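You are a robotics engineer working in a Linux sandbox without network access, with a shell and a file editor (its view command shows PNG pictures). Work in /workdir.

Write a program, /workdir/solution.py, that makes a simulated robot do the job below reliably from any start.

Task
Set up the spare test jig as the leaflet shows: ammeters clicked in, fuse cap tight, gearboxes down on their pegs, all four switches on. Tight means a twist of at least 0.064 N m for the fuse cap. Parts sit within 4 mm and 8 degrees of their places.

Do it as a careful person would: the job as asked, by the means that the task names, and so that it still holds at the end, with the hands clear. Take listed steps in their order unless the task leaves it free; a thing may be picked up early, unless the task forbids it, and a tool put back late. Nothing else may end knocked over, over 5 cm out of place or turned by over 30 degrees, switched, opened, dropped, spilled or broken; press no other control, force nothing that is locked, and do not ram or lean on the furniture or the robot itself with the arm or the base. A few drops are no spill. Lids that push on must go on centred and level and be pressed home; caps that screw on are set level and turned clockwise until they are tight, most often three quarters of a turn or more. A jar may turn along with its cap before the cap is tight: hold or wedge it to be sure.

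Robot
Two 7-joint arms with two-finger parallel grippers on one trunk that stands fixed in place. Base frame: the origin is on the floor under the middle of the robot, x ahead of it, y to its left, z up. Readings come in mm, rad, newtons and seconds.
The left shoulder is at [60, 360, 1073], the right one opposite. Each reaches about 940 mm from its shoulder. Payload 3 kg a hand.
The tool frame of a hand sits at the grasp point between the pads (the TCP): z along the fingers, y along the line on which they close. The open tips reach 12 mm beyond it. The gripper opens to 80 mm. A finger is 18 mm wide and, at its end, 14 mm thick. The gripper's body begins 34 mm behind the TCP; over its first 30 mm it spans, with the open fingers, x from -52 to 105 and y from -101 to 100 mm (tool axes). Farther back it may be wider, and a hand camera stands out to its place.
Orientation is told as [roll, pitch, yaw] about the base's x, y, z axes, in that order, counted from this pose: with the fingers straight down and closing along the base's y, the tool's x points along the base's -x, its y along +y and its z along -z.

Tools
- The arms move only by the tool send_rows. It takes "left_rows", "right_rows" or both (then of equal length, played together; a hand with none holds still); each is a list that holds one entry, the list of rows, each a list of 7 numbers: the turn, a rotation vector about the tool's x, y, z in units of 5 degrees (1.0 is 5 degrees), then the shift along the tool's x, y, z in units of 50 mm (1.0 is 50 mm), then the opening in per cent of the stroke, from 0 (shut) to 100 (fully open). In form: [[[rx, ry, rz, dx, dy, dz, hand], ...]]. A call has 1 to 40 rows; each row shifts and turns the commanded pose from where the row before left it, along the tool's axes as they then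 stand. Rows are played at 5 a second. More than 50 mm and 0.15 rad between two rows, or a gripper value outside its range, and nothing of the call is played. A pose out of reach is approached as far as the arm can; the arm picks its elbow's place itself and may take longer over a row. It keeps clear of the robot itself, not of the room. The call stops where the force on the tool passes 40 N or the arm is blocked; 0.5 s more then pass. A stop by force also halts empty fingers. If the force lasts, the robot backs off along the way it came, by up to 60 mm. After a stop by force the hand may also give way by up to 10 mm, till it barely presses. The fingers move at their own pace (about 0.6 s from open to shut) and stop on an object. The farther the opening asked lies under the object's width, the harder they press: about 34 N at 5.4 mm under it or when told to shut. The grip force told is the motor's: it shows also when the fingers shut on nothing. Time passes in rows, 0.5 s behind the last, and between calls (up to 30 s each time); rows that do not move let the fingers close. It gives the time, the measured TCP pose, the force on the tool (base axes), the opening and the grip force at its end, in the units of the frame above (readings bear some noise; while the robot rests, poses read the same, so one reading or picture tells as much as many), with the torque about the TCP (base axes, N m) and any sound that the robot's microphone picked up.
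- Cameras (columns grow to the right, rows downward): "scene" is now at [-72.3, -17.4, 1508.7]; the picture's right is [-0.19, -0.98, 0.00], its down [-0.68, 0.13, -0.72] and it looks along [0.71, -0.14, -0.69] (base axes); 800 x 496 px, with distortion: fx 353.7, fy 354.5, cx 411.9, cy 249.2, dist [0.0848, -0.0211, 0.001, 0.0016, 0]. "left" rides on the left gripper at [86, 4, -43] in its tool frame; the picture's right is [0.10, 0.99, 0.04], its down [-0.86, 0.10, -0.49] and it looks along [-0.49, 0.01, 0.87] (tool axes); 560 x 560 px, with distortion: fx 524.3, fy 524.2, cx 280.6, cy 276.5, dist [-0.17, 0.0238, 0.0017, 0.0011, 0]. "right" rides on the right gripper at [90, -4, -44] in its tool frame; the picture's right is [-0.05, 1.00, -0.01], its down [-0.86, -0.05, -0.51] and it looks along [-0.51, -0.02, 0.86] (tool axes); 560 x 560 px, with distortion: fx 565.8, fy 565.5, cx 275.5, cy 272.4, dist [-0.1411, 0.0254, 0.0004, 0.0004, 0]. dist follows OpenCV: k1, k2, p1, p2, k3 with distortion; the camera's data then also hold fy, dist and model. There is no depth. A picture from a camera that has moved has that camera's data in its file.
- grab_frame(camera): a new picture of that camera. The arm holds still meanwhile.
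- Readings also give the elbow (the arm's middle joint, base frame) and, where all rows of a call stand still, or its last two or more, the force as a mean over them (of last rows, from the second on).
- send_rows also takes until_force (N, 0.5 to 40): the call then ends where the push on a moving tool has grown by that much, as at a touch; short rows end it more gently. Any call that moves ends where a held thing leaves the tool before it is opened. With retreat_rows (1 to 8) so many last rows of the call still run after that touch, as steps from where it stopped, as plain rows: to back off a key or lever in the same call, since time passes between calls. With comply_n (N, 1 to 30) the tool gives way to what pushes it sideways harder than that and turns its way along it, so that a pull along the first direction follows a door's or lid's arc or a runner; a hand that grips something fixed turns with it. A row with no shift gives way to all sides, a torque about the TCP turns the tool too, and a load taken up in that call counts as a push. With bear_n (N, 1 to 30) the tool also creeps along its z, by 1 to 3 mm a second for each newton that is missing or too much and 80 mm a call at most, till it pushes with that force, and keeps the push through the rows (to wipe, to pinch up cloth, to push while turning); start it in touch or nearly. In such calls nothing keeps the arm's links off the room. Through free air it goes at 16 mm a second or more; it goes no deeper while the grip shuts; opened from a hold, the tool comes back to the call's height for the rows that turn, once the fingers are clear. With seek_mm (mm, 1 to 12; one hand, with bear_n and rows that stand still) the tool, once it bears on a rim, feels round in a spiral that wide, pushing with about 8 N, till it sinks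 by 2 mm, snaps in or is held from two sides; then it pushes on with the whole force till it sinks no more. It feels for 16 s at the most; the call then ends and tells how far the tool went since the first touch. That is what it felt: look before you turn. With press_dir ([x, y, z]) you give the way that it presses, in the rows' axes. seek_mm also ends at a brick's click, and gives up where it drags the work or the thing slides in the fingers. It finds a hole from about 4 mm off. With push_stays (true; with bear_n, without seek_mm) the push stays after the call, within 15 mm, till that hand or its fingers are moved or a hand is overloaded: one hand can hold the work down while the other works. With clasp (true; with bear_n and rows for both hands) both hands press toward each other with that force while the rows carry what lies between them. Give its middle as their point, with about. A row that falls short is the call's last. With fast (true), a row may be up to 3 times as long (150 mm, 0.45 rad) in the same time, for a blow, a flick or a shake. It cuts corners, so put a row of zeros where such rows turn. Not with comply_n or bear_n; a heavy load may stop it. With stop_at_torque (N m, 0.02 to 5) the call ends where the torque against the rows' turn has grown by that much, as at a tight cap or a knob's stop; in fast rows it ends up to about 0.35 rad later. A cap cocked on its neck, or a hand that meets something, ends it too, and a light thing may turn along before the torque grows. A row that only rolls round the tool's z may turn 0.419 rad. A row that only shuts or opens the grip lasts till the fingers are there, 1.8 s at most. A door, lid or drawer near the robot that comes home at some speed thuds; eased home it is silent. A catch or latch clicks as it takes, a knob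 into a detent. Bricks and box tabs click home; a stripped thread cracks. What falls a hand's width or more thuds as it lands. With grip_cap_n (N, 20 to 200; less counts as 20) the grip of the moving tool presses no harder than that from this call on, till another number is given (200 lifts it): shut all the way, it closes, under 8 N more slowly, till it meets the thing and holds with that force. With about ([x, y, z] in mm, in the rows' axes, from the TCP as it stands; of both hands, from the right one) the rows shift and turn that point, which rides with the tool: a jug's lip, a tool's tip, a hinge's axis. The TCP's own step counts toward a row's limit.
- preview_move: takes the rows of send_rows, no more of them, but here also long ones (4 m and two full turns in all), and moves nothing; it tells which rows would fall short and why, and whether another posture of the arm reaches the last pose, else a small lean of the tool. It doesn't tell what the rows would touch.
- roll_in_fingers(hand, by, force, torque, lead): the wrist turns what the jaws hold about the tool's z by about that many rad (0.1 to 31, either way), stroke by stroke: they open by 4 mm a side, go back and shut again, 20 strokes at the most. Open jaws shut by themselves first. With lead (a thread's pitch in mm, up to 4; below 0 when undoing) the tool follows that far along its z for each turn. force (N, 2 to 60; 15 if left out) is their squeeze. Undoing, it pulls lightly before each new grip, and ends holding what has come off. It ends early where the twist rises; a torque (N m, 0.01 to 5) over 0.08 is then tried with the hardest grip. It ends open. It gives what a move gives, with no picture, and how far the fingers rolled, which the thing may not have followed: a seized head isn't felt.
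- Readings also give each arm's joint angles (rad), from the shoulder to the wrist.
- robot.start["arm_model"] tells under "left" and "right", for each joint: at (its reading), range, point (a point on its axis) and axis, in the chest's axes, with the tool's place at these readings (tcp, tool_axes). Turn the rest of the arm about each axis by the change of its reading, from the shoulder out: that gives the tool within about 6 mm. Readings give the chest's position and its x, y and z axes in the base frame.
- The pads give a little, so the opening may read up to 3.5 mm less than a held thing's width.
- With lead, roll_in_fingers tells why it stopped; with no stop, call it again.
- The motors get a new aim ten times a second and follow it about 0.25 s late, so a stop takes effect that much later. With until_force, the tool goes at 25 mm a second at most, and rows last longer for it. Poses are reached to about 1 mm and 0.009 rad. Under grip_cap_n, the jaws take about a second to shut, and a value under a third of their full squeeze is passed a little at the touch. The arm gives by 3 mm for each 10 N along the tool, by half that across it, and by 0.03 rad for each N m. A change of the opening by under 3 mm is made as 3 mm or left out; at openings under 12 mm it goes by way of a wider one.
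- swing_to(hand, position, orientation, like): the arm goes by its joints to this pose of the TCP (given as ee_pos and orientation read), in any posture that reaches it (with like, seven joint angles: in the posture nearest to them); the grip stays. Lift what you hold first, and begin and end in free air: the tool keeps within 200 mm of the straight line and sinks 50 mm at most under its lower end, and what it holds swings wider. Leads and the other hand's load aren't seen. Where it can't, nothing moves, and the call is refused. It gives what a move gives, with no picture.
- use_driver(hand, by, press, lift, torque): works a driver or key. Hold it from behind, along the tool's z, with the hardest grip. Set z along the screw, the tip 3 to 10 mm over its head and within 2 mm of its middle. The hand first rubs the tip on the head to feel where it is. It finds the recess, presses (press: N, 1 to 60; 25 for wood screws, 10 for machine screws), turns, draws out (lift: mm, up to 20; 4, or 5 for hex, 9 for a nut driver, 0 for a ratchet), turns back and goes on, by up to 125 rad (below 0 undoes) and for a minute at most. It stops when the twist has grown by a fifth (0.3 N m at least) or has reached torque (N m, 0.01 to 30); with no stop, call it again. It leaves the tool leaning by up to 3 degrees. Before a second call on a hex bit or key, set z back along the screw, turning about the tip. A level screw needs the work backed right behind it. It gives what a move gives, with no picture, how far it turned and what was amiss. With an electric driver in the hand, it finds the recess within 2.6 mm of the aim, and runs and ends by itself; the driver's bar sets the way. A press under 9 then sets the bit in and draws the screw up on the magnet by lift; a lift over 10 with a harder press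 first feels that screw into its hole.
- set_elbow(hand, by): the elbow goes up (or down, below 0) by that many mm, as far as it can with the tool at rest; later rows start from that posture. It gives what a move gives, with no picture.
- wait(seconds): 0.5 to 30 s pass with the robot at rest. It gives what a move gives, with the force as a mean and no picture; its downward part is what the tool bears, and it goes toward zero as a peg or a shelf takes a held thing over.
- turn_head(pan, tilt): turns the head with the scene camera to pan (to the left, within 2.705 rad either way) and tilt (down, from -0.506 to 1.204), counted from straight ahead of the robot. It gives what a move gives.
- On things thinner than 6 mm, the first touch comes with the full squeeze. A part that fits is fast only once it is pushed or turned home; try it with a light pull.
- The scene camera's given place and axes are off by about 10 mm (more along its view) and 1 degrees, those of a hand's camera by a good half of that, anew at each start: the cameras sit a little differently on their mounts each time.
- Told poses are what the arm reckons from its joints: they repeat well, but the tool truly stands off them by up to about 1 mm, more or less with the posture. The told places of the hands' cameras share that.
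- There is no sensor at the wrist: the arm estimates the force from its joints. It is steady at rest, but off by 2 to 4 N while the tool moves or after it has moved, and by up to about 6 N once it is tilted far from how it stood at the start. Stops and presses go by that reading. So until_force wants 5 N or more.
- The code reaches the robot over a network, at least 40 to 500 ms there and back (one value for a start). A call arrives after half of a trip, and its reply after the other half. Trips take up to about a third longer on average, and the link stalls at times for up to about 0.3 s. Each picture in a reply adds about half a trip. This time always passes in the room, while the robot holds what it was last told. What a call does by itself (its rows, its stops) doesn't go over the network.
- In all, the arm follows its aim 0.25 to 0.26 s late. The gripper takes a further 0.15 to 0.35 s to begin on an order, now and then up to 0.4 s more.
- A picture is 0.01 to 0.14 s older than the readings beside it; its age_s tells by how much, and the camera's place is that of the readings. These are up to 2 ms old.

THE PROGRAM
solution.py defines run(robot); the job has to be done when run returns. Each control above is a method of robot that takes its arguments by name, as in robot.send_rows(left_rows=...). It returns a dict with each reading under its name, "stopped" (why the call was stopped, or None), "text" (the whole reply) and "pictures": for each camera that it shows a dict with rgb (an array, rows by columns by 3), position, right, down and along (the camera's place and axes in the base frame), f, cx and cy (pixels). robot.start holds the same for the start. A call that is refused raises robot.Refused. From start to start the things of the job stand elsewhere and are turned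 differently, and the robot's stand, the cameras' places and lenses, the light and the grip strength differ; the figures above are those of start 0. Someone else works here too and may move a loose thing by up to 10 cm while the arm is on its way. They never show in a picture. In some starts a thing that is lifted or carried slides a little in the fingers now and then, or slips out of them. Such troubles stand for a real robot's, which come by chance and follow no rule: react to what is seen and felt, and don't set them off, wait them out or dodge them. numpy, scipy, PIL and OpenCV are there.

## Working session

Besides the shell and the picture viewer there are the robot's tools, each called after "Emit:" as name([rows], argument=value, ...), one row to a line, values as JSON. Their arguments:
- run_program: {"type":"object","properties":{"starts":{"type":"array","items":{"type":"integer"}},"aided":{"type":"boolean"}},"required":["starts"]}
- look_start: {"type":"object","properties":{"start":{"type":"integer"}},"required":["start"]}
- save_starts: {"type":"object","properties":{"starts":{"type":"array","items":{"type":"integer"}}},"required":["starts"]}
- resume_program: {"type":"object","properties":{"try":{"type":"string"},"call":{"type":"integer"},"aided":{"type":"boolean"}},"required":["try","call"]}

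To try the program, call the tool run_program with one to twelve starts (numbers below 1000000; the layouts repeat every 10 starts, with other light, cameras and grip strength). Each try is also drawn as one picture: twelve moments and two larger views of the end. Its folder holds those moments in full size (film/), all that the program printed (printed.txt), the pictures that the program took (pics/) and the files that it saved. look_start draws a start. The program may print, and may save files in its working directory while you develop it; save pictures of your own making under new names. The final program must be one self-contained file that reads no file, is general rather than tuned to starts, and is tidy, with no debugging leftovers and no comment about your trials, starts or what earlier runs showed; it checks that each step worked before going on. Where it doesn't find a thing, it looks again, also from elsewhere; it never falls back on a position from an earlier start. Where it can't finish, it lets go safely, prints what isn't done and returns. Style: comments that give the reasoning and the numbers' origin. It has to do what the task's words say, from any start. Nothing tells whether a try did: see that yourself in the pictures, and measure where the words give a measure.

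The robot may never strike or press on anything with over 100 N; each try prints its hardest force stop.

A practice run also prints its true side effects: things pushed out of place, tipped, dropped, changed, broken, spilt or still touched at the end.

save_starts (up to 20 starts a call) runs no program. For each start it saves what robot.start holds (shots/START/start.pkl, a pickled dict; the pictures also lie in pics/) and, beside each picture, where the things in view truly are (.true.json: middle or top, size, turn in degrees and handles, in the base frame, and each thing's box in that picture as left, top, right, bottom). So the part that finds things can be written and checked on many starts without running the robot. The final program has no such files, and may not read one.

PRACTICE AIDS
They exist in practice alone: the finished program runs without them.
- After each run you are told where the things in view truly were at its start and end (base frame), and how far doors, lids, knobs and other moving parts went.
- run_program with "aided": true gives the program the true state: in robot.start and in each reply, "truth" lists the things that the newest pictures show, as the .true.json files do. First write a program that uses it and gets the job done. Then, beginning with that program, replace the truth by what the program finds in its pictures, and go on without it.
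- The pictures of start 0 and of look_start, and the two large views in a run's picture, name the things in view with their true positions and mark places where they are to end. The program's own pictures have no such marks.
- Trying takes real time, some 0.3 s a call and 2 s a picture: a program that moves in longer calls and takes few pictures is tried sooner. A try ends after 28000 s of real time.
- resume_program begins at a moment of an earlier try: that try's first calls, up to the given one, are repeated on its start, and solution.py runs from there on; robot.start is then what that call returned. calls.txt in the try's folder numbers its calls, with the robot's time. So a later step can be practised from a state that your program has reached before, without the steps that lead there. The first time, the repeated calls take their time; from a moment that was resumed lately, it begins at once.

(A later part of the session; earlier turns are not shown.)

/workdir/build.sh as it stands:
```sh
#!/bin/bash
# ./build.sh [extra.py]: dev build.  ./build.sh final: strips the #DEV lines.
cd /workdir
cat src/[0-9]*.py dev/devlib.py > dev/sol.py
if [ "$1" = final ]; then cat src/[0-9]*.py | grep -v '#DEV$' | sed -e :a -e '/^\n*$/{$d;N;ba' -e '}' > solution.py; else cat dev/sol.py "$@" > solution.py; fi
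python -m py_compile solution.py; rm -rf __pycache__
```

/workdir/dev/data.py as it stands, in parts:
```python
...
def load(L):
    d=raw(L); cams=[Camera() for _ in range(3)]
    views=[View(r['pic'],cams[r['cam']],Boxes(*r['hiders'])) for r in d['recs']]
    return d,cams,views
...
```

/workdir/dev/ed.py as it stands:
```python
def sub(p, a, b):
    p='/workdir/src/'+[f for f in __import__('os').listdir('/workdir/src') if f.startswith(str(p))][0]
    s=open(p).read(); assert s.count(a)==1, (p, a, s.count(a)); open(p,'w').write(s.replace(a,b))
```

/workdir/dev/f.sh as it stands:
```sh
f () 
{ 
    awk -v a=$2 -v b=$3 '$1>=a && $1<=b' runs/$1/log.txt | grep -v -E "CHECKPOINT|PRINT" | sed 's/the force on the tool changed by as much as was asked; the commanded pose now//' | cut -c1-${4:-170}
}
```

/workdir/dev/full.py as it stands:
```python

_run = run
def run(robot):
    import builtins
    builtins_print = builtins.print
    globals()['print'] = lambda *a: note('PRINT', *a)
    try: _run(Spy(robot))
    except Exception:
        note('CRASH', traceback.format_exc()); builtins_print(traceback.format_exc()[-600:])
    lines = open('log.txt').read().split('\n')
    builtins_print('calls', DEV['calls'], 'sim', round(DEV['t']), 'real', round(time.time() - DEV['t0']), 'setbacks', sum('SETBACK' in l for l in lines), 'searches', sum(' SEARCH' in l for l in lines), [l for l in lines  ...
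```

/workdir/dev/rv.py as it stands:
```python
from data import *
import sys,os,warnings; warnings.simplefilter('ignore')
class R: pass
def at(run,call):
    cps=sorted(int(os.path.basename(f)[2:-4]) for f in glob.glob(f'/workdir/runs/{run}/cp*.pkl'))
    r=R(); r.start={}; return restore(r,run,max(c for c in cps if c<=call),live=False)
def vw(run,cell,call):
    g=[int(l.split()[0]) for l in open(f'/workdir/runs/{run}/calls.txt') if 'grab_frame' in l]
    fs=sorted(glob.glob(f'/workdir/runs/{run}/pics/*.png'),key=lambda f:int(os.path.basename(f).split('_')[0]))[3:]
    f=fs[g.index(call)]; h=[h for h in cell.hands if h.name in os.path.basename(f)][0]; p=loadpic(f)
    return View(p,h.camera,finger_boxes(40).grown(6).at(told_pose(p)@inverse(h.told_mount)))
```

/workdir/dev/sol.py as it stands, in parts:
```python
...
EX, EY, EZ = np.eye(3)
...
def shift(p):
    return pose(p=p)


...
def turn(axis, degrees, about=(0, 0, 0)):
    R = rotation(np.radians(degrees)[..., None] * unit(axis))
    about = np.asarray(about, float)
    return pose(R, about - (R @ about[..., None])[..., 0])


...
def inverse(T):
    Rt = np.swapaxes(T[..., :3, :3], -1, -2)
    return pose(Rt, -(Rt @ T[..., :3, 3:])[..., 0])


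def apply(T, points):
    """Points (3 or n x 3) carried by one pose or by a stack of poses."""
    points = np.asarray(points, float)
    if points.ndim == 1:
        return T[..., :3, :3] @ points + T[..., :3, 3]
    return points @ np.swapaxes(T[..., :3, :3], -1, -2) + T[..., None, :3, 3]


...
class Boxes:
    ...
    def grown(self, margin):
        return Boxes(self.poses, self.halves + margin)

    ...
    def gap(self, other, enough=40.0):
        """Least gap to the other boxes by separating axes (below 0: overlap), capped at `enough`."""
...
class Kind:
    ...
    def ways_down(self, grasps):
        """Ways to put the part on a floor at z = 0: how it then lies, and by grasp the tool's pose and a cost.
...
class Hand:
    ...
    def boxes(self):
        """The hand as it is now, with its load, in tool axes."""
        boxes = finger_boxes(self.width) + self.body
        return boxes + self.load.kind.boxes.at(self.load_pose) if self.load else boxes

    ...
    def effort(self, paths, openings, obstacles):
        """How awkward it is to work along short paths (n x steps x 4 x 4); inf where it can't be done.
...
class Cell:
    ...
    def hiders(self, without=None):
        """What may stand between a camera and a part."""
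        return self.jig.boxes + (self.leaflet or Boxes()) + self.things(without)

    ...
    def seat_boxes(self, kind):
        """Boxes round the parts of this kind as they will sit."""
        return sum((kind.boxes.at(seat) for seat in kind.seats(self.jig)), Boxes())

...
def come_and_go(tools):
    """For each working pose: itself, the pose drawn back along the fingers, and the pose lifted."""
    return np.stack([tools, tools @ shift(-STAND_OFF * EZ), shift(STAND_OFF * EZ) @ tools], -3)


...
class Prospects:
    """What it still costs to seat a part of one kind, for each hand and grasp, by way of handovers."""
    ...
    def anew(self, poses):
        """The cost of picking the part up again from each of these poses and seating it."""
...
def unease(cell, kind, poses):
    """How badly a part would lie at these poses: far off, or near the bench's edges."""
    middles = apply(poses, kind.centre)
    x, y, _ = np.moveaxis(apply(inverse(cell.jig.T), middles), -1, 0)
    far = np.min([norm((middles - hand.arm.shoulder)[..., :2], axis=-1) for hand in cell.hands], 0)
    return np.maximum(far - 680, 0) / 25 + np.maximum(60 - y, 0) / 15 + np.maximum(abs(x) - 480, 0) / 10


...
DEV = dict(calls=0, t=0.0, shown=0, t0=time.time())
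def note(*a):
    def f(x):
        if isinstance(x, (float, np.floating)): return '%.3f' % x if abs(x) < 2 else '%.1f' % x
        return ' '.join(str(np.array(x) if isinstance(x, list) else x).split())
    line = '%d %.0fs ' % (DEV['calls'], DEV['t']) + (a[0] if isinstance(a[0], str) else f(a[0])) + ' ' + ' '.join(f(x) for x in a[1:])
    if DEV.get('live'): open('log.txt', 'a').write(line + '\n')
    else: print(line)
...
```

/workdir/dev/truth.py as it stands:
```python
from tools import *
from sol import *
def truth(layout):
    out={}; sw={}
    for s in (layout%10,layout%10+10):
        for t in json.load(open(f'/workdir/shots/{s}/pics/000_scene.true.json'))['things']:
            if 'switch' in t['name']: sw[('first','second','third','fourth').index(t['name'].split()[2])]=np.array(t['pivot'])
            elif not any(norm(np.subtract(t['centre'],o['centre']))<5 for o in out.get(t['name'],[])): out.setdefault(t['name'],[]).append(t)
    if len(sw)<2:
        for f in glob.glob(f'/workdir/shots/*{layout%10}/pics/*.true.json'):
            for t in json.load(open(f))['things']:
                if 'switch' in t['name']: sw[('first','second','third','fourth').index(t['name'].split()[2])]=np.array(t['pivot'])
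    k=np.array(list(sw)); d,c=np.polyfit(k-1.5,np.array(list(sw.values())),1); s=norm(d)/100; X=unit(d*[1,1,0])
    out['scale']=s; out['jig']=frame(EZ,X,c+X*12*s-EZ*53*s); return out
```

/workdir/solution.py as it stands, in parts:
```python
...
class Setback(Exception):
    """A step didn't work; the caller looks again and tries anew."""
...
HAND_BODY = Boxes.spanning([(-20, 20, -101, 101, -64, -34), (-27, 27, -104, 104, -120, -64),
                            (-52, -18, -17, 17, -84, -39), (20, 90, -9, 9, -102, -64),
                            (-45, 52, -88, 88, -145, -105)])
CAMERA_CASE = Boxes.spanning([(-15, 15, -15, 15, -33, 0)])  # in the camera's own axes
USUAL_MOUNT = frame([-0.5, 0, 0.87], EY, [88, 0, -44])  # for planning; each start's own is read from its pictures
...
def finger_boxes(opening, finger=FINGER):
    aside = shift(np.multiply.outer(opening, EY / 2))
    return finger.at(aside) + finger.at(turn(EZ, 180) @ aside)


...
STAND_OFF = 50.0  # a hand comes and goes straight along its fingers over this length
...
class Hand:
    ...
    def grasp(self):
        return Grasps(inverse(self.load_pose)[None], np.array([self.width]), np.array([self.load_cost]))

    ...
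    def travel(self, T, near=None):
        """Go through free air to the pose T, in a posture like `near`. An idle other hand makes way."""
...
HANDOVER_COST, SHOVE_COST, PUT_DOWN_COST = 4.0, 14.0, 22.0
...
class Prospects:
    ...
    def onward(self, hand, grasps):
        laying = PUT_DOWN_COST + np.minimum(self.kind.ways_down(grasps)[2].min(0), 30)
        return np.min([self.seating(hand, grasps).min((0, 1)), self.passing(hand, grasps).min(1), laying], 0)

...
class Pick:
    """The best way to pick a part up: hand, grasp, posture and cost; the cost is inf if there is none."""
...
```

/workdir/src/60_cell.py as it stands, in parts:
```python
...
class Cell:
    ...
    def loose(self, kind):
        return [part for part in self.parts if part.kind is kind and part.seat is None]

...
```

```bash
cd /workdir/dev && cat > t_down.py <<'EOF'
from rv import *
import time
for call in (571,620,644,668):
    cell=at('040_start165',call); hand=cell.carrier; prospects=Prospects(cell,cell.gearbox)
    part, kind, count = hand.load, hand.load.kind, 5000
    rng, obstacles = np.random.default_rng(call), cell.obstacles()
    stands, tools, way_costs = kind.ways_down(hand.grasp)
    ways = rng.choice(np.argsort(way_costs[:, 0])[:8], count)
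    places = apply(cell.jig.T, rng.uniform([-540, 20, 0], [540, 330, 0], (count, 3)))
    spots = shift(places) @ turn(EZ, rng.uniform(0, 360, count))
    poses, lying = spots @ tools[ways, 0] @ hand.load_pose, spots @ stands[ways]
    rolled = shift(np.multiply.outer([0, -kind.roll, kind.roll], np.cross(lying[:, :3, 2], EZ))) @ poses
    gaps = kind.boxes.at(rolled).gap(cell.hiders() + cell.tray + cell.seat_boxes(cell.ammeter).grown(60), 50)
    costs, postures = hand.effort(come_and_go(spots @ tools[ways, 0]), hand.width + 10, obstacles)
    costs += (unease(cell, kind, rolled).max(0) + (50 - gaps.mean(0)) ** 2 / 200 + np.where(gaps[0] > 5, 0, np.inf) + 2 * way_costs[ways, 0])
    best=np.argsort(costs)[:min(600,np.isfinite(costs).sum())]
    t=time.time(); an=prospects.anew(lying[best]); print(call,np.isfinite(costs).sum(),time.time()-t,(an<30).sum(),np.nonzero(an<30)[0][:20],np.sort(way_costs[:,0])[:8])
    for k in np.argsort(costs[best]+an)[:4]:
        L=inverse(cell.jig.T)@lying[best[k]]
        print('  ',k,costs[best[k]].round(1),an[k].round(1),L[:3,3].round(),L[:3,1].round(2),L[:3,2].round(2))
    v=prospects.values[hand]; tk=prospects.takes[hand]
    print('   finite left values',np.isfinite(v).sum(), 'right', np.isfinite(prospects.values[hand.other]).sum())
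    if call==620:
        for k in np.nonzero(np.isfinite(v))[0]: print('      ',v[k].round(1),tk.poses[k][:3,3].round(),tk.poses[k][:3,2].round(2),tk.poses[k][:3,1].round(0))
EOF
python t_down.py | head -120
```

```text
571 148 0.035912513732910156 4 [  4  61 117 119] [0.  0.  0.  0.  1.5 1.5 1.5 1.5]
   4 6.9 20.8 [-488.   22.    0.] [ 0.66 -0.75  0.  ] [0. 0. 1.]
   61 12.4 18.5 [-479.   24.    0.] [ 0.98 -0.22  0.  ] [0. 0. 1.]
   117 17.0 14.4 [-460.   33.    0.] [ 0.78 -0.63  0.  ] [0. 0. 1.]
   119 17.2 15.2 [-464.   32.    0.] [ 0.9  -0.44  0.  ] [0. 0. 1.]
   finite left values 62 right 74
620 170 0.01495504379272461 0 [] [0.  0.  0.  0.  1.5 1.5 1.5 1.5]
   0 3.9 30.0 [-477.   33.    0.] [ 0.03 -1.    0.  ] [0. 0. 1.]
   1 4.3 30.0 [-475.   39.    0.] [-0.08 -1.    0.  ] [0. 0. 1.]
   2 5.6 30.0 [-500.   48.    0.] [ 0.21 -0.98  0.  ] [0. 0. 1.]
   3 5.6 30.0 [-489.   70.    0.] [-0.32 -0.95  0.  ] [0. 0. 1.]
   finite left values 62 right 62
       8.1 [ 0.  7. 12.] [0. 0. 1.] [1. 0. 0.]
       8.3 [ 0. 32. 22.] [0.   0.17 0.98] [1. 0. 0.]
       8.3 [ 0. 32. 22.] [ 0.   -0.98  0.17] [-1.  0.  0.]
       8.1 [ 0. 32. 22.] [ 0.   -0.94  0.34] [1. 0. 0.]
       8.1 [ 0.  7. 12.] [0.   0.34 0.94] [1. 0. 0.]
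       8.1 [ 0. 30. 12.] [0.   0.34 0.94] [1. 0. 0.]
       8.1 [ 0.  7. 12.] [ 0.   -0.17  0.98] [1. 0. 0.]
       8.1 [ 0. 30. 12.] [ 0.   -0.34  0.94] [-1.  0.  0.]
       8.1 [ 0.  7. 12.] [ 0.   -0.5   0.87] [-1.  0.  0.]
       8.1 [ 0. 30. 12.] [ 0.   -0.98 -0.17] [1. 0. 0.]
       8.1 [ 0. 32. 22.] [ 0.   -0.17  0.98] [1. 0. 0.]
       8.1 [ 0. 30. 12.] [ 0.   -0.34  0.94] [1. 0. 0.]
       8.3 [ 0. 32. 22.] [ 0.   -0.5   0.87] [-1.  0.  0.]
       8.1 [ 0. 30. 12.] [ 0.   -0.17  0.98] [1. 0. 0.]
       8.1 [ 0. 30. 12.] [0. 0. 1.] [-1.  0. -0.]
       8.3 [ 0. 32. 22.] [ 0.   -0.77  0.64] [1. 0. 0.]
       8.1 [ 0.  7. 12.] [ 0.   -0.34  0.94] [1. 0. 0.]
       8.1 [ 0. 30. 12.] [ 0.   -0.5   0.87] [1. 0. 0.]
       8.1 [ 0. 30. 12.] [ 0.   -0.77  0.64] [-1.  0.  0.]
       8.1 [ 0. 30. 12.] [0.   0.34 0.94] [-1.  0. -0.]
       8.1 [ 0.  7. 12.] [0. 0. 1.] [-1.  0. -0.]
       8.1 [ 0. 30. 12.] [ 0.   -0.98  0.17] [1. 0. 0.]
       8.1 [ 0. 30. 12.] [ 0.   -0.87  0.5 ] [1. 0. 0.]
       8.1 [ 0.  7. 12.] [0.   0.17 0.98] [1. 0. 0.]
       8.1 [ 0. 30. 12.] [0.   0.17 0.98] [1. 0. 0.]
       8.3 [ 0. 32. 22.] [ 0.   -0.87  0.5 ] [1. 0. 0.]
       8.3 [ 0. 32. 22.] [ 0.   -0.5   0.87] [1. 0. 0.]
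       8.3 [ 0. 32. 22.] [ 0.   -0.77  0.64] [-1.  0.  0.]
       8.3 [ 0. 30. 12.] [ 0.   -0.98  0.17] [-1.  0.  0.]
       8.1 [ 0. 30. 12.] [ 0.   -0.64  0.77] [1. 0. 0.]
       8.1 [ 0. 30. 12.] [ 0.   -0.77  0.64] [1. 0. 0.]
       8.1 [ 0. 30. 12.] [0. 0. 1.] [1. 0. 0.]
       8.1 [ 0. 30. 12.] [ 0.   -0.5   0.87] [-1.  0.  0.]
       8.1 [ 0. 30. 12.] [ 0. -1.  0.] [1. 0. 0.]
       8.1 [ 0. 32. 22.] [ 0.   -0.98  0.17] [1. 0. 0.]
       8.1 [ 0. 30. 12.] [ 0.   -0.94  0.34] [1. 0. 0.]
       8.1 [ 0.  7. 12.] [ 0.   -0.17  0.98] [-1.  0.  0.]
       8.1 [ 0.  7. 12.] [ 0.   -0.34  0.94] [-1.  0.  0.]
       8.1 [ 0. 32. 22.] [ 0. -1.  0.] [1. 0. 0.]
       8.1 [ 0. 32. 22.] [ 0.   -0.94  0.34] [-1.  0.  0.]
       8.1 [ 0. 32. 22.] [ 0.   -0.98 -0.17] [1. 0. 0.]
       8.3 [ 0. 32. 22.] [ 0.   -0.64  0.77] [1. 0. 0.]
       8.1 [ 0. 30. 12.] [ 0.   -0.64  0.77] [-1.  0.  0.]
       8.1 [ 0. 30. 12.] [ 0.   -0.87  0.5 ] [-1.  0.  0.]
       8.3 [ 0. 32. 22.] [ 0.   -0.34  0.94] [-1.  0.  0.]
       8.1 [ 0.  7. 12.] [0.   0.34 0.94] [-1.  0. -0.]
       8.1 [ 0.  7. 12.] [0.   0.17 0.98] [-1.  0. -0.]
       10.7 [ -3. -38.  35.] [ 0.    0.98 -0.17] [1. 0. 0.]
       8.1 [ 0. 30. 12.] [0.   0.5  0.87] [1. 0. 0.]
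       8.3 [ 0. 32. 22.] [0.   0.17 0.98] [-1.  0. -0.]
       8.1 [ 0. 30. 12.] [ 0.   -0.17  0.98] [-1.  0.  0.]
       8.3 [ 0. 32. 22.] [ 0.   -0.34  0.94] [1. 0. 0.]
       10.6 [ -3. -32.  26.] [0.   0.34 0.94] [1. 0. 0.]
       10.7 [ -3. -32.  26.] [ 0.    0.98 -0.17] [-1. -0. -0.]
       10.6 [ -3. -32.  26.] [0.   0.77 0.64] [-1.  0. -0.]
       10.7 [ -3. -32.  26.] [ 0.    0.98 -0.17] [1. 0. 0.]
       10.6 [ -3. -32.  26.] [0.   0.17 0.98] [1. 0. 0.]
       11.9 [ -3. -38.  35.] [ 0.    0.87 -0.5 ] [-1. -0. -0.]
       8.3 [ 0. 32. 22.] [ 0.   -0.64  0.77] [-1.  0.  0.]
       8.3 [ 0. 32. 22.] [ 0.   -0.94 -0.34] [1. 0. 0.]
       8.3 [ 0. 32. 22.] [ 0.   -0.87  0.5 ] [-1.  0.  0.]
       8.1 [ 0.  7. 12.] [ 0.   -0.5   0.87] [1. 0. 0.]
644 155 0.04803872108459473 1 [80] [0.  0.  0.  0.  1.5 1.5 1.5 1.5]
   80 13.0 6.4 [-226.   38.    0.] [-0.23 -0.97  0.  ] [0. 0. 1.]
   0 5.3 30.0 [-478.   73.    0.] [-0.16 -0.99  0.  ] [0. 0. 1.]
   1 5.4 30.0 [-482.   42.    0.] [-0.49  0.87  0.  ] [0. 0. 1.]
   2 5.8 30.0 [-493.   24.    0.] [-0.04 -1.    0.  ] [0. 0. 1.]
   finite left values 62 right 62
668 169 0.02716541290283203 1 [126] [0.  0.  0.  0.  1.5 1.5 1.5 1.5]
   0 3.6 30.0 [-482.   50.    0.] [ 0.12 -0.99  0.  ] [0. 0. 1.]
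   126 15.2 19.3 [-452.   40.    0.] [ 0.69 -0.73  0.  ] [0. 0. 1.]
   1 4.9 30.0 [-496.   59.    0.] [-0.24 -0.97  0.  ] [0. 0. 1.]
   2 5.8 30.0 [-470.   41.    0.] [ 0.39 -0.92  0.  ] [0. 0. 1.]
   finite left values 62 right 62
```

```bash
cd /workdir/dev && cat > e40.py <<'EOF'
from ed import sub
sub(70, '''    """For each pair of grasps: whether both hands have room on the part, also with open fingers."""''',
 '''    """For each pair of grasps: whether both hands have room on the part, with open fingers and with shut ones."""''')
sub(70, '''    body = HAND_BODY + CAMERA_CASE.at(USUAL_MOUNT).grown(8)
    room[room] = (finger''', '''    room &= finger_boxes(taking.widths[j]).at(between).gap(finger_boxes(giving.widths[i]), 3) > 2
    body = HAND_BODY + CAMERA_CASE.at(USUAL_MOUNT).grown(8)
    room[room] = (finger''')
sub(70, '''def put_down(hand, prospects=None):
    """Lay the load on a free spot of the bench, so that it is easy to take anew."""
    cell, part, kind, count = hand.cell, hand.load, hand.load.kind, 5000
''', '''def resting_place(hand, prospects, count, finalists):
    """The best of so many random spots to lay the load on: its cost, the part's pose and the arm's posture."""
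    cell, kind = hand.cell, hand.load.kind
''')
sub(70, '''    best = np.argsort(costs)[:60]
    if prospects:
        costs[best] += prospects.anew(lying[best])
    k = best[costs[best].argmin()]
    if not np.isfinite(costs[k]):
        raise Setback(f"no place to put the {kind.name} down")
    note("PUT DOWN", apply(inverse(cell.jig.T), poses[k, :3, 3]), poses[k, 2, :3], costs[k], gaps[:, k])  #DEV
    hand.travel(shift(STAND_OFF * EZ) @ poses[k] @ inverse(hand.load_pose), postures[k])
''', '''    best = np.argsort(costs)[:finalists]
    if prospects:
        costs[best] += prospects.anew(lying[best])
    k = best[costs[best].argmin()]
    note("PUT DOWN", count, apply(inverse(cell.jig.T), poses[k, :3, 3]), poses[k, 2, :3], costs[k], gaps[:, k])  #DEV
    return costs[k], poses[k], postures[k]


def put_down(hand, prospects=None):
    """Lay the load on a free spot of the bench, so that it is easy to take anew."""
    part, kind, obstacles = hand.load, hand.load.kind, hand.cell.obstacles()
    cost, T, posture = resting_place(hand, prospects, 5000, 60)
    if cost > NO_GAIN_COST:  # none of the easy spots leads on, and those that do may be few
        cost, T, posture = resting_place(hand, prospects, 40000, 1500)
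    if not np.isfinite(cost):
        raise Setback(f"no place to put the {kind.name} down")
    hand.travel(shift(STAND_OFF * EZ) @ T @ inverse(hand.load_pose), posture)
''')
sub(70, "    tool = poses[k] @ inverse(hand.load_pose)\n", "    tool = T @ inverse(hand.load_pose)\n")
sub(70, "np.full(len(poses), PUT_DOWN_COST + 8)", "np.full(len(poses), NO_GAIN_COST)")
sub(70, "HANDOVER_COST, SHOVE_COST, PUT_DOWN_COST = 4.0, 14.0, 22.0\n", "HANDOVER_COST, SHOVE_COST, PUT_DOWN_COST = 4.0, 14.0, 22.0\nNO_GAIN_COST = PUT_DOWN_COST + 8  # for a part laid where it would only have to be picked up and put down again\n")
EOF
cp -r ../src ../dev/src_039 && python e40.py && cd .. && ./build.sh dev/full.py && cp dev/final_039.py solution.py
grep "PUT DOWN" runs/03[4-8]_*/log.txt runs/040*/log.txt | python -c "
import sys,re
n=0
for l in sys.stdin:
    n+=1
    c=float(re.findall(r'\] ([\d.]+) \[',l)[0])
    if c>30: print(l.strip()[5:170])
print(n)"
```

```text
034_start6/log.txt:230 480s PUT DOWN [309.67 42.99 24.77] [ 0. -0.97 -0.26] 31.7 [12.52 12.52 12.52]
038_start148/log.txt:271 508s PUT DOWN [524.16 74.7 17.58] [ 0.3 -0.81 -0.5 ] 31.5 [31.82 31.86 31.77]
038_start150/log.txt:559 1104s PUT DOWN [-491.96 34.94 0. ] [-0. -0. 1.] 36.4 [42.16 42.16 42.16]
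040_start165/log.txt:571 1091s PUT DOWN [-486.12 44.73 0. ] [-0. -0. 1.] 34.3 [48.75 48.75 48.75]
040_start165/log.txt:620 1184s PUT DOWN [-489.02 86.88 0. ] [-0. 0. 1.] 35.4 [47.09 47.09 47.09]
040_start165/log.txt:644 1226s PUT DOWN [-485.2 74.17 0. ] [-0. 0. 1.] 34.4 [50. 50. 50.]
040_start165/log.txt:668 1265s PUT DOWN [-471.18 63.65 0. ] [-0. -0. 1.] 34.1 [34.86 34.86 34.86]
040_start165/log.txt:692 1306s PUT DOWN [-476.85 34.25 0. ] [-0. 0. 1.] 34.1 [39.25 39.25 39.25]
040_start165/log.txt:716 1345s PUT DOWN [-470.98 69. 0. ] [-0. 0. 1.] 34.0 [37.8 37.8 37.8]
040_start165/log.txt:739 1384s PUT DOWN [-485.74 48.46 0. ] [-0. 0. 1.] 34.1 [50. 50. 50.]
040_start165/log.txt:760 1420s PUT DOWN [-484.63 20.8 0. ] [-0. 0. 1.] 35.4 [46.84 46.84 46.84]
30
```

```bash
cd /workdir/dev && head -12 data.py; cat > t_down2.py <<'EOF'
from rv import *
import time,resource
for run,call in [('034_start6',230),('038_start148',271),('038_start150',559)]+[('040_start165',c) for c in (571,620,644,668,692)]:
    cell=at(run,call); hand=cell.carrier; kind=hand.load.kind; kind.rng=np.random.default_rng(call); prospects=Prospects(cell,kind)
    print(run,call,kind.name,hand.name)
    resting_place(hand,prospects,5000,60); t=time.time()
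    resting_place(hand,prospects,40000,1500); print('   ',round(time.time()-t,1),'s',resource.getrusage(0).ru_maxrss//1024,'MB')
EOF
python t_down2.py; . f.sh; cd ..;  grep -E "PICK|PUT DOWN|HANDOVER|options|SEAT |SETBACK|meeting|SHOVE" runs/038_start150/log.txt | awk '$1>500' | cut -c1-160
```

```text
from tools import *
from sol import *
from truth import truth
import time
def raw(L):
    return pickle.load(open(f'/workdir/runs/{"007" if L==0 else "008"}_start{L}/data.pkl','rb'))
def load(L):
    d=raw(L); cams=[Camera() for _ in range(3)]
    views=[View(r['pic'],cams[r['cam']],Boxes(*r['hiders'])) for r in d['recs']]
    return d,cams,views
def calibrated(L):
    d=raw(L); c=pickle.load(open(f'/workdir/dev/cal{L}.pkl','rb')); cams=[Camera() for _ in range(3)]
034_start6 230 ammeter left
230 0s PUT DOWN 5000 [-455.58 26.83 12.5 ] [ 0. -1. 0.] 29.5 [8.84 8.84 8.84]
230 0s PUT DOWN 40000 [-435.72 21.13 12.5 ] [ 0. -1. 0.] 24.0 [16.3 16.3 16.3]
    6.0 s 213 MB
038_start148 271 fuse cap right
271 0s PUT DOWN 5000 [533.82 118.09 17.58] [ 0.3 -0.81 -0.5 ] 31.1 [37.83 30.55 50. ]
271 0s PUT DOWN 40000 [519.49 87.16 17.58] [ 0.3 -0.81 -0.5 ] 30.1 [28.8 23.42 33.38]
    38.6 s 983 MB
038_start150 559 gearbox left
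559 0s PUT DOWN 5000 [-489.26 56.06 0. ] [-0. -0. 1.] 35.8 [39.92 39.92 39.92]
559 0s PUT DOWN 40000 [-253.76 26.11 11.93] [-0. -0.26 0.97] 27.5 [7.14 7.14 7.14]
    17.7 s 983 MB
040_start165 571 gearbox left
571 0s PUT DOWN 5000 [-465.3 26.51 0. ] [-0. -0. 1.] 25.5 [25.43 25.43 25.43]
571 0s PUT DOWN 40000 [-237.37 29.11 0. ] [-0. -0. 1.] 20.2 [8.84 8.84 8.84]
    18.4 s 983 MB
040_start165 620 gearbox left
620 0s PUT DOWN 5000 [-472.89 50.4 0. ] [-0. 0. 1.] 35.6 [38.21 38.21 38.21]
620 0s PUT DOWN 40000 [-232.34 24.03 0. ] [-0. 0. 1.] 18.4 [11.38 11.38 11.38]
    17.9 s 983 MB
040_start165 644 gearbox left
644 0s PUT DOWN 5000 [-493.86 50.99 0. ] [-0. 0. 1.] 34.8 [46.66 46.66 46.66]
644 0s PUT DOWN 40000 [-223.13 22.59 0. ] [-0. 0. 1.] 18.2 [12.15 12.15 12.15]
    15.6 s 983 MB
040_start165 668 gearbox left
668 0s PUT DOWN 5000 [-482.21 50.35 0. ] [-0. -0. 1.] 34.8 [34.95 34.95 34.95]
668 0s PUT DOWN 40000 [-234.89 20.42 0. ] [-0. -0. 1.] 20.0 [7.63 7.63 7.63]
    16.9 s 983 MB
040_start165 692 gearbox left
692 0s PUT DOWN 5000 [-475.79 52.57 0. ] [-0. 0. 1.] 34.8 [31.6 31.6 31.6]
692 0s PUT DOWN 40000 [-236.05 22.33 0. ] [-0. 0. 1.] 19.3 [9.08 9.08 9.08]
    17.4 s 983 MB
503 996s options [inf inf] 17.2
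503 996s   meeting [-247.19 91.72 164.66] 11.1
503 996s HANDOVER to right [[-1. 0. -0. ] [ 0. 0. 1. ] [ 0. 31.65 12.86]] 25.9
515 1019s options [inf inf] 12.7
515 1019s   meeting [-204.78 81.58 253.33] 12.1
515 1019s HANDOVER to left [[ 1. 0. 0. ] [ 0. 0.34 -0.94] [ 0. 26.71 60.33]] 27.7
526 1041s options [8.68 inf] 17.2
526 1041s SEAT gearbox 1 left [ 0.33 -0.08 -0.94]
551 1089s PICK gearbox [-298. 216. 45.] left 23.2 7.8 [[ -1. -0. -0. ] [ 0. 0.5 -0.87] [ -2.67 -41.54 49.45]] 29.1 39.1
559 1104s options [inf] inf
559 1104s PUT DOWN [-491.96 34.94 0. ] [-0. -0. 1.] 36.4 [42.16 42.16 42.16]
574 1135s PICK gearbox [-490. 33. 39.] left 14.2 7.6 [[ 1. 0. 0. ] [ 0. 0.87 -0.5 ] [ -2.67 -40.55 37.59]] 29.1 39.1
582 1152s options [inf] 9.4
582 1152s   meeting [-262.44 89.18 174.78] 8.7
582 1152s HANDOVER to right [[ 1. 0. 0. ] [ 0. -0.34 -0.94] [ 0. 26.71 60.33]] 27.7
593 1172s options [5.45] 12.3
593 1172s SEAT gearbox 2 right [-0.33 0.08 -0.94]
```

```bash
cd /workdir/dev && cat > e41.py <<'EOF'
from ed import sub
sub(70, '''def resting_place(hand, prospects, count, finalists):
    """The best of so many random spots to lay the load on: its cost, the part's pose and the arm's posture."""
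    cell, kind = hand.cell, hand.load.kind
''', '''def resting_place(hand, prospects, finalists):
    """Of so many easy spots to lay the load on, the best for going on: (cost, the part's pose, the arm's posture)."""
    cell, kind, count = hand.cell, hand.load.kind, 5000
''')
sub(70, '''    cost, T, posture = resting_place(hand, prospects, 5000, 60)
    if cost > NO_GAIN_COST:  # none of the easy spots leads on, and those that do may be few
        cost, T, posture = resting_place(hand, prospects, 40000, 1500)
''', '''    places = [resting_place(hand, prospects, 60)]
    # The easiest spots are much alike. If they have led nowhere, less easy ones are rated too, in several draws.
    while part.tries > 1 and places[-1][0] > NO_GAIN_COST and len(places) < 8:
        places.append(resting_place(hand, prospects, 300))
    cost, T, posture = min(places, key=lambda place: place[0])
''')
sub(70, 'note("PUT DOWN", count, ', 'note("PUT DOWN", finalists, ')
sub(70, '''    def onward(self, hand, grasps):
        laying = PUT_DOWN_COST + np.minimum(''', '''    def onward(self, hand, grasps, tries):
        """The cost from each of these grasps on. Laying a part down counts the more, the oftener it was fetched."""
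        laying = PUT_DOWN_COST + 4 * (tries - 1) + np.minimum(''')
sub(70, "prospects.onward(hand, grasps[best]) if", "prospects.onward(hand, grasps[best], part.tries) if")
EOF
python e41.py && cd .. && ./build.sh dev/full.py && cp dev/final_039.py solution.py; grep -n "onward(" src/*; sed -n '/def inspect/,$p' src/60_cell.py; cd dev; cat > t_down3.py <<'EOF'
from rv import *
import time
for call in (608,631,653,679,701,725,748):
    for tries in (1,2,3,4):
        cell=at('040_start165',call); part=cell.loose(cell.gearbox)[0]; part.tries=tries; cell.gearbox.rng=np.random.default_rng(call)
        w=Pick(cell,part,Prospects(cell,cell.gearbox)); print(call,tries,w.hand.name,round(w.cost,1),round(w.effort,1),w.grasp.poses[:3,3].round(),w.grasp.poses[:3,2].round(2))
for call in (620,644,668,692,716):
    cell=at('040_start165',call); hand=cell.carrier; kind=hand.load.kind; kind.rng=np.random.default_rng(call); prospects=Prospects(cell,kind); t=time.time()
    places=[resting_place(hand,prospects,60)]
    while places[-1][0]>NO_GAIN_COST and len(places)<8: places.append(resting_place(hand,prospects,300))
    print('   ',round(time.time()-t,1))
EOF
python t_down3.py
```

```text
src/70_moving.py:60:    def onward(self, hand, grasps, tries):
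src/70_moving.py:186:                totals = costs[best] + (0.7 * prospects.onward(hand, grasps[best], part.tries) if prospects else 0)
    def inspect(self, part):
        """Look closely at a part and its neighbours; look more widely for any that has been moved."""
        for gone in self.review(self.look_round(part, 200 + 1.8 * part.kind.size, (-35, 35), 55)):
            known = len(self.parts)
            self.look_for(gone, 400)
            self.lost_track |= len(self.parts) == known and self.missing(gone.kind) > 0


608 1 left 17.3 1.9 [ 0. 25. 50.] [ 0.   -0.17 -0.98]
608 2 left 20.1 1.9 [ 0. 25. 50.] [ 0.   -0.17 -0.98]
608 3 left 22.9 1.9 [ 0. 25. 50.] [ 0.   -0.17 -0.98]
608 4 left 25.7 1.9 [ 0. 25. 50.] [ 0.   -0.17 -0.98]
631 1 left 17.6 2.2 [ 0. 25. 50.] [ 0.   -0.17 -0.98]
631 2 left 20.4 2.2 [ 0. 25. 50.] [ 0.   -0.17 -0.98]
631 3 left 23.2 2.2 [ 0. 25. 50.] [ 0.   -0.17 -0.98]
631 4 left 26.0 2.2 [ 0. 25. 50.] [ 0.   -0.17 -0.98]
653 1 left 17.5 2.1 [ 0. 25. 50.] [ 0.   -0.17 -0.98]
653 2 left 20.3 2.1 [ 0. 25. 50.] [ 0.   -0.17 -0.98]
653 3 left 23.1 2.1 [ 0. 25. 50.] [ 0.   -0.17 -0.98]
653 4 left 25.9 2.1 [ 0. 25. 50.] [ 0.   -0.17 -0.98]
679 1 left 17.4 2.0 [ 0. 25. 50.] [ 0.   -0.17 -0.98]
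679 2 left 20.2 2.0 [ 0. 25. 50.] [ 0.   -0.17 -0.98]
679 3 left 23.0 2.0 [ 0. 25. 50.] [ 0.   -0.17 -0.98]
679 4 left 25.8 2.0 [ 0. 25. 50.] [ 0.   -0.17 -0.98]
701 1 left 17.3 1.9 [ 0. 25. 50.] [ 0.   -0.17 -0.98]
701 2 left 20.1 1.9 [ 0. 25. 50.] [ 0.   -0.17 -0.98]
701 3 left 22.9 1.9 [ 0. 25. 50.] [ 0.   -0.17 -0.98]
701 4 left 25.7 1.9 [ 0. 25. 50.] [ 0.   -0.17 -0.98]
725 1 left 17.4 2.0 [ 0. 25. 50.] [ 0.   -0.17 -0.98]
725 2 left 20.2 2.0 [ 0. 25. 50.] [ 0.   -0.17 -0.98]
725 3 left 23.0 2.0 [ 0. 25. 50.] [ 0.   -0.17 -0.98]
725 4 left 25.8 2.0 [ 0. 25. 50.] [ 0.   -0.17 -0.98]
748 1 left 17.3 1.9 [ 0. 25. 50.] [ 0.   -0.17 -0.98]
748 2 left 20.1 1.9 [ 0. 25. 50.] [ 0.   -0.17 -0.98]
748 3 left 22.9 1.9 [ 0. 25. 50.] [ 0.   -0.17 -0.98]
748 4 left 25.7 1.9 [ 0. 25. 50.] [ 0.   -0.17 -0.98]
620 0s PUT DOWN 60 [-472.89 50.4 0. ] [-0. 0. 1.] 35.6 [38.21 38.21 38.21]
620 0s PUT DOWN 300 [-229.59 34.25 0. ] [-0. 0. 1.] 20.2 [6.78 6.78 6.78]
    4.6
644 0s PUT DOWN 60 [-493.86 50.99 0. ] [-0. 0. 1.] 34.8 [46.66 46.66 46.66]
644 0s PUT DOWN 300 [-484.11 57.86 0. ] [-0. 0. 1.] 33.7 [50. 50. 50.]
644 0s PUT DOWN 300 [-486.98 59.05 0. ] [-0. 0. 1.] 33.9 [49.87 49.87 49.87]
644 0s PUT DOWN 300 [-461.09 23.72 2. ] [-0. 0.26 0.97] 32.3 [9.9 9.9 9.9]
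644 0s PUT DOWN 300 [-492.31 57.11 0. ] [-0. 0. 1.] 34.9 [43.12 43.12 43.12]
644 0s PUT DOWN 300 [-463.37 25.03 2. ] [-0. 0.26 0.97] 33.3 [10.26 10.26 10.26]
644 0s PUT DOWN 300 [-247.1 20.16 11.24] [ 0. -0.26 0.97] 29.8 [5.14 5.14 5.14]
    16.8
668 0s PUT DOWN 60 [-482.21 50.35 0. ] [-0. -0. 1.] 34.8 [34.95 34.95 34.95]
668 0s PUT DOWN 300 [-473.24 62.33 0. ] [-0. -0. 1.] 33.9 [36.01 36.01 36.01]
668 0s PUT DOWN 300 [-461.86 20.33 2. ] [-0. 0.26 0.97] 33.0 [9.1 9.1 9.1]
668 0s PUT DOWN 300 [-231.75 36.2 0. ] [-0. -0. 1.] 20.5 [9.32 9.32 9.32]
    11.7
692 0s PUT DOWN 60 [-475.79 52.57 0. ] [-0. 0. 1.] 34.8 [31.6 31.6 31.6]
692 0s PUT DOWN 300 [-481.54 62.34 0. ] [-0. 0. 1.] 33.6 [43.85 43.85 43.85]
692 0s PUT DOWN 300 [-481.51 58.88 0. ] [-0. 0. 1.] 33.4 [47.82 47.82 47.82]
692 0s PUT DOWN 300 [-232.8 21.1 11.24] [ 0. -0.26 0.97] 24.2 [14.89 14.89 14.89]
    8.4
716 0s PUT DOWN 60 [-494.37 45.7 0. ] [-0. 0. 1.] 35.2 [42.87 42.87 42.87]
716 0s PUT DOWN 300 [-220.12 33.27 0. ] [-0. 0. 1.] 20.3 [7.77 7.77 7.77]
    3.9
```

```bash
cd /workdir/dev && python - <<'EOF'
from ed import sub
sub(70, '''    while part.tries > 1 and places[-1][0] > NO_GAIN_COST and len(places) < 8:
        places.append(resting_place(hand, prospects, 300))
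''', '''    if part.tries > 1 and places[0][0] > NO_GAIN_COST:
        places += [resting_place(hand, prospects, 300) for _ in range(8)]
''')
EOF
cd .. && ./build.sh dev/full.py; echo ok
```

```text
ok
```

Emit:
run_program(starts=[165,170,175,173])

```text
start 165: the program ran to its end; ended at 1459 s after 770 calls; force stops 0; side effects: none; picture: runs/041_start165/film.png
truly, at the start (base frame, mm): yellow gearbox middle [694.0, 229.0, 784.0], turned 8.0 degrees; yellow gearbox middle [640.0, 66.0, 784.0], turned 29.0 degrees; yellow gearbox middle [888.0, -63.0, 784.0], turned 115.0 degrees; yellow gearbox middle [844.0, 248.0, 784.0], turned 56.0 degrees; plug-in ammeter middle [832.0, -568.0, 764.0], turned -120.0 degrees; plug-in ammeter middle [762.0, -717.0, 764.0], turned 148.0 degrees; plug-in ammeter middle [814.0, -664.0, 764.0], turned 172.0 degrees; plug-in ammeter middle [655.0, -681.0, 768.0], turned 90.0 degrees; fuse cap middle [501.0, -585.0, 757.0], turned 7.0 degrees; spare jig first switch middle [620.0, -52.0, 807.0], turned to -0.0 degrees (shut 0.0, open 32.0); spare jig second switch middle [600.0, -142.0, 807.0], turned to -0.0 degrees (shut 0.0, open 32.0); spare jig fourth switch middle [559.0, -324.0, 807.0], turned to -0.0 degrees (shut 0.0, open 32.0); meter holder middle [685.0, -606.0, 762.0], turned -97.0 degrees
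truly, at the end (base frame, mm): yellow gearbox middle [713.0, -87.0, 850.0], turned -103.0 degrees; yellow gearbox middle [652.0, -359.0, 850.0], turned -103.0 degrees; yellow gearbox middle [672.0, -268.0, 850.0], turned -103.0 degrees; yellow gearbox middle [692.0, -177.0, 850.0], turned -103.0 degrees; plug-in ammeter middle [806.0, -105.0, 827.0], turned -103.0 degrees; plug-in ammeter middle [765.0, -287.0, 827.0], turned -103.0 degrees; plug-in ammeter middle [786.0, -196.0, 827.0], turned -104.0 degrees; plug-in ammeter middle [744.0, -378.0, 827.0], turned -103.0 degrees; fuse cap middle [552.0, -412.0, 811.0], turned -179.0 degrees; left leg middle [373.0, 820.0, 792.0], turned -19.0 degrees; spare jig fourth switch middle [565.0, -325.0, 807.0], turned to 32.0 degrees (shut 0.0, open 32.0)
truly, parts that move: spare jig first switch turns from 0 (shut) to 32 (open) degrees: -0 at the start, -0 to 32 on the way, 32 at the end; spare jig second switch turns from 0 (shut) to 32 (open) degrees: -0 at the start, -0 to 32 on the way, 32 at the end; spare jig fourth switch turns from 0 (shut) to 32 (open) degrees: -0 at the start, -0 to 32 on the way, 32 at the end; spare jig third switch turns from 0 (shut) to 32 (open) degrees: -0 at the start, -0 to 32 on the way, 32 at the end
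calls 768 sim 1459 real 1308 setbacks 1 searches 1 []

start 170: the program ran to its end; ended at 1279 s after 681 calls; force stops 0; side effects: none; picture: runs/041_start170/film.png
truly, at the start (base frame, mm): yellow gearbox middle [750.0, 218.0, 781.0], turned -119.0 degrees; yellow gearbox middle [774.0, 51.0, 775.0], turned 77.0 degrees; yellow gearbox middle [897.0, 95.0, 781.0], turned -100.0 degrees; yellow gearbox middle [872.0, 258.0, 775.0], turned 30.0 degrees; plug-in ammeter middle [699.0, -716.0, 750.0], turned 81.0 degrees; plug-in ammeter middle [564.0, -665.0, 750.0], turned -173.0 degrees; plug-in ammeter middle [692.0, -411.0, 753.0], turned -100.0 degrees; plug-in ammeter middle [494.0, -526.0, 750.0], turned -23.0 degrees; fuse cap middle [675.0, -472.0, 752.0], turned 13.0 degrees; spare jig fourth switch middle [585.0, -278.0, 799.0], turned to -0.0 degrees (shut 0.0, open 32.0); spare jig third switch middle [608.0, -182.0, 799.0], turned to -0.0 degrees (shut 0.0, open 32.0)
truly, at the end (base frame, mm): yellow gearbox middle [750.0, -26.0, 844.0], turned -103.0 degrees; yellow gearbox middle [684.0, -315.0, 844.0], turned -103.0 degrees; yellow gearbox middle [707.0, -219.0, 844.0], turned -103.0 degrees; yellow gearbox middle [728.0, -123.0, 844.0], turned -104.0 degrees; plug-in ammeter middle [827.0, -143.0, 820.0], turned -103.0 degrees; plug-in ammeter middle [805.0, -239.0, 820.0], turned -103.0 degrees; plug-in ammeter middle [849.0, -47.0, 820.0], turned -103.0 degrees; plug-in ammeter middle [782.0, -336.0, 820.0], turned -103.0 degrees; fuse cap middle [578.0, -372.0, 803.0], turned 155.0 degrees
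truly, parts that move: spare jig fourth switch turns from 0 (shut) to 32 (open) degrees: -0 at the start, -0 to 32 on the way, 32 at the end; spare jig third switch turns from 0 (shut) to 32 (open) degrees: -0 at the start, -0 to 32 on the way, 32 at the end; spare jig first switch turns from 0 (shut) to 32 (open) degrees: -0 at the start, -0 to 32 on the way, 32 at the end; spare jig second switch turns from 0 (shut) to 32 (open) degrees: -0 at the start, -0 to 32 on the way, 32 at the end
calls 678 sim 1279 real 1264 setbacks 0 searches 0 []

start 175: the program ran to its end; ended at 1267 s after 719 calls; force stops 0; side effects: none; picture: runs/041_start175/film.png
truly, at the start (base frame, mm): yellow gearbox middle [694.0, 229.0, 784.0], turned 8.0 degrees; yellow gearbox middle [640.0, 66.0, 784.0], turned 29.0 degrees; yellow gearbox middle [888.0, -63.0, 784.0], turned 115.0 degrees; yellow gearbox middle [844.0, 248.0, 784.0], turned 56.0 degrees; plug-in ammeter middle [832.0, -568.0, 764.0], turned -120.0 degrees; plug-in ammeter middle [762.0, -717.0, 764.0], turned 148.0 degrees; plug-in ammeter middle [814.0, -664.0, 764.0], turned 172.0 degrees; plug-in ammeter middle [655.0, -681.0, 768.0], turned 90.0 degrees; fuse cap middle [501.0, -585.0, 757.0], turned 7.0 degrees; spare jig first switch middle [620.0, -52.0, 807.0], turned to -0.0 degrees (shut 0.0, open 32.0); spare jig second switch middle [600.0, -143.0, 807.0], turned to -0.0 degrees (shut 0.0, open 32.0); gearbox holder middle [810.0, 106.0, 755.0], turned -97.0 degrees
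truly, at the end (base frame, mm): yellow gearbox middle [691.0, -177.0, 850.0], turned -104.0 degrees; yellow gearbox middle [652.0, -359.0, 850.0], turned -102.0 degrees; yellow gearbox middle [671.0, -268.0, 850.0], turned -103.0 degrees; yellow gearbox middle [713.0, -87.0, 850.0], turned -104.0 degrees; plug-in ammeter middle [765.0, -287.0, 827.0], turned -103.0 degrees; plug-in ammeter middle [786.0, -196.0, 827.0], turned -104.0 degrees; plug-in ammeter middle [806.0, -105.0, 827.0], turned -104.0 degrees; plug-in ammeter middle [744.0, -378.0, 827.0], turned -103.0 degrees; fuse cap middle [552.0, -412.0, 811.0], turned -145.0 degrees; spare jig fourth switch middle [565.0, -325.0, 807.0], turned to 32.0 degrees (shut 0.0, open 32.0)
truly, parts that move: spare jig first switch turns from 0 (shut) to 32 (open) degrees: -0 at the start, -0 to 32 on the way, 32 at the end; spare jig second switch turns from 0 (shut) to 32 (open) degrees: -0 at the start, -0 to 32 on the way, 32 at the end; spare jig third switch turns from 0 (shut) to 32 (open) degrees: -0 at the start, -0 to 32 on the way, 32 at the end; spare jig fourth switch turns from 0 (shut) to 32 (open) degrees: -0 at the start, -0 to 32 on the way, 32 at the end
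calls 717 sim 1267 real 1177 setbacks 1 searches 1 []

start 173: the program ran to its end; ended at 1589 s after 729 calls; force stops 0; side effects: none; picture: runs/041_start173/film.png
truly, at the start (base frame, mm): yellow gearbox middle [733.0, 372.0, 784.0], turned 86.0 degrees; yellow gearbox middle [622.0, 433.0, 784.0], turned 25.0 degrees; yellow gearbox middle [907.0, 488.0, 779.0], turned 117.0 degrees; yellow gearbox middle [856.0, 265.0, 778.0], turned -171.0 degrees; plug-in ammeter middle [706.0, -317.0, 765.0], turned 92.0 degrees; plug-in ammeter middle [849.0, -98.0, 751.0], turned 172.0 degrees; plug-in ammeter middle [871.0, -20.0, 762.0], turned 86.0 degrees; plug-in ammeter middle [826.0, -225.0, 757.0], turned 151.0 degrees; fuse cap middle [585.0, -442.0, 747.0], turned 62.0 degrees; spare jig first switch middle [587.0, 266.0, 804.0], turned to -0.0 degrees (shut 0.0, open 32.0); spare jig second switch middle [579.0, 159.0, 804.0], turned to -0.0 degrees (shut 0.0, open 32.0); spare jig third switch middle [572.0, 53.0, 804.0], turned to -0.0 degrees (shut 0.0, open 32.0); meter holder middle [731.0, -305.0, 752.0], turned -88.0 degrees; gearbox holder middle [724.0, 417.0, 743.0], turned -94.0 degrees
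truly, at the end (base frame, mm): yellow gearbox middle [698.0, 242.0, 852.0], turned -94.0 degrees; yellow gearbox middle [690.0, 136.0, 852.0], turned -94.0 degrees; yellow gearbox middle [682.0, 30.0, 852.0], turned -94.0 degrees; yellow gearbox middle [677.0, -76.0, 852.0], turned -95.0 degrees; plug-in ammeter middle [806.0, 238.0, 826.0], turned -94.0 degrees; plug-in ammeter middle [792.0, 25.0, 826.0], turned -94.0 degrees; plug-in ammeter middle [784.0, -81.0, 826.0], turned -94.0 degrees; plug-in ammeter middle [799.0, 131.0, 826.0], turned -93.0 degrees; fuse cap middle [573.0, -154.0, 808.0], turned 2.0 degrees
truly, parts that move: spare jig first switch turns from 0 (shut) to 32 (open) degrees: -0 at the start, -0 to 32 on the way, 32 at the end; spare jig second switch turns from 0 (shut) to 32 (open) degrees: -0 at the start, -0 to 32 on the way, 32 at the end; spare jig third switch turns from 0 (shut) to 32 (open) degrees: -0 at the start, -0 to 32 on the way, 32 at the end; spare jig fourth switch turns from 0 (shut) to 32 (open) degrees: -0 at the start, -0 to 32 on the way, 32 at the end
calls 726 sim 1589 real 3174 setbacks 4 searches 1 []
```

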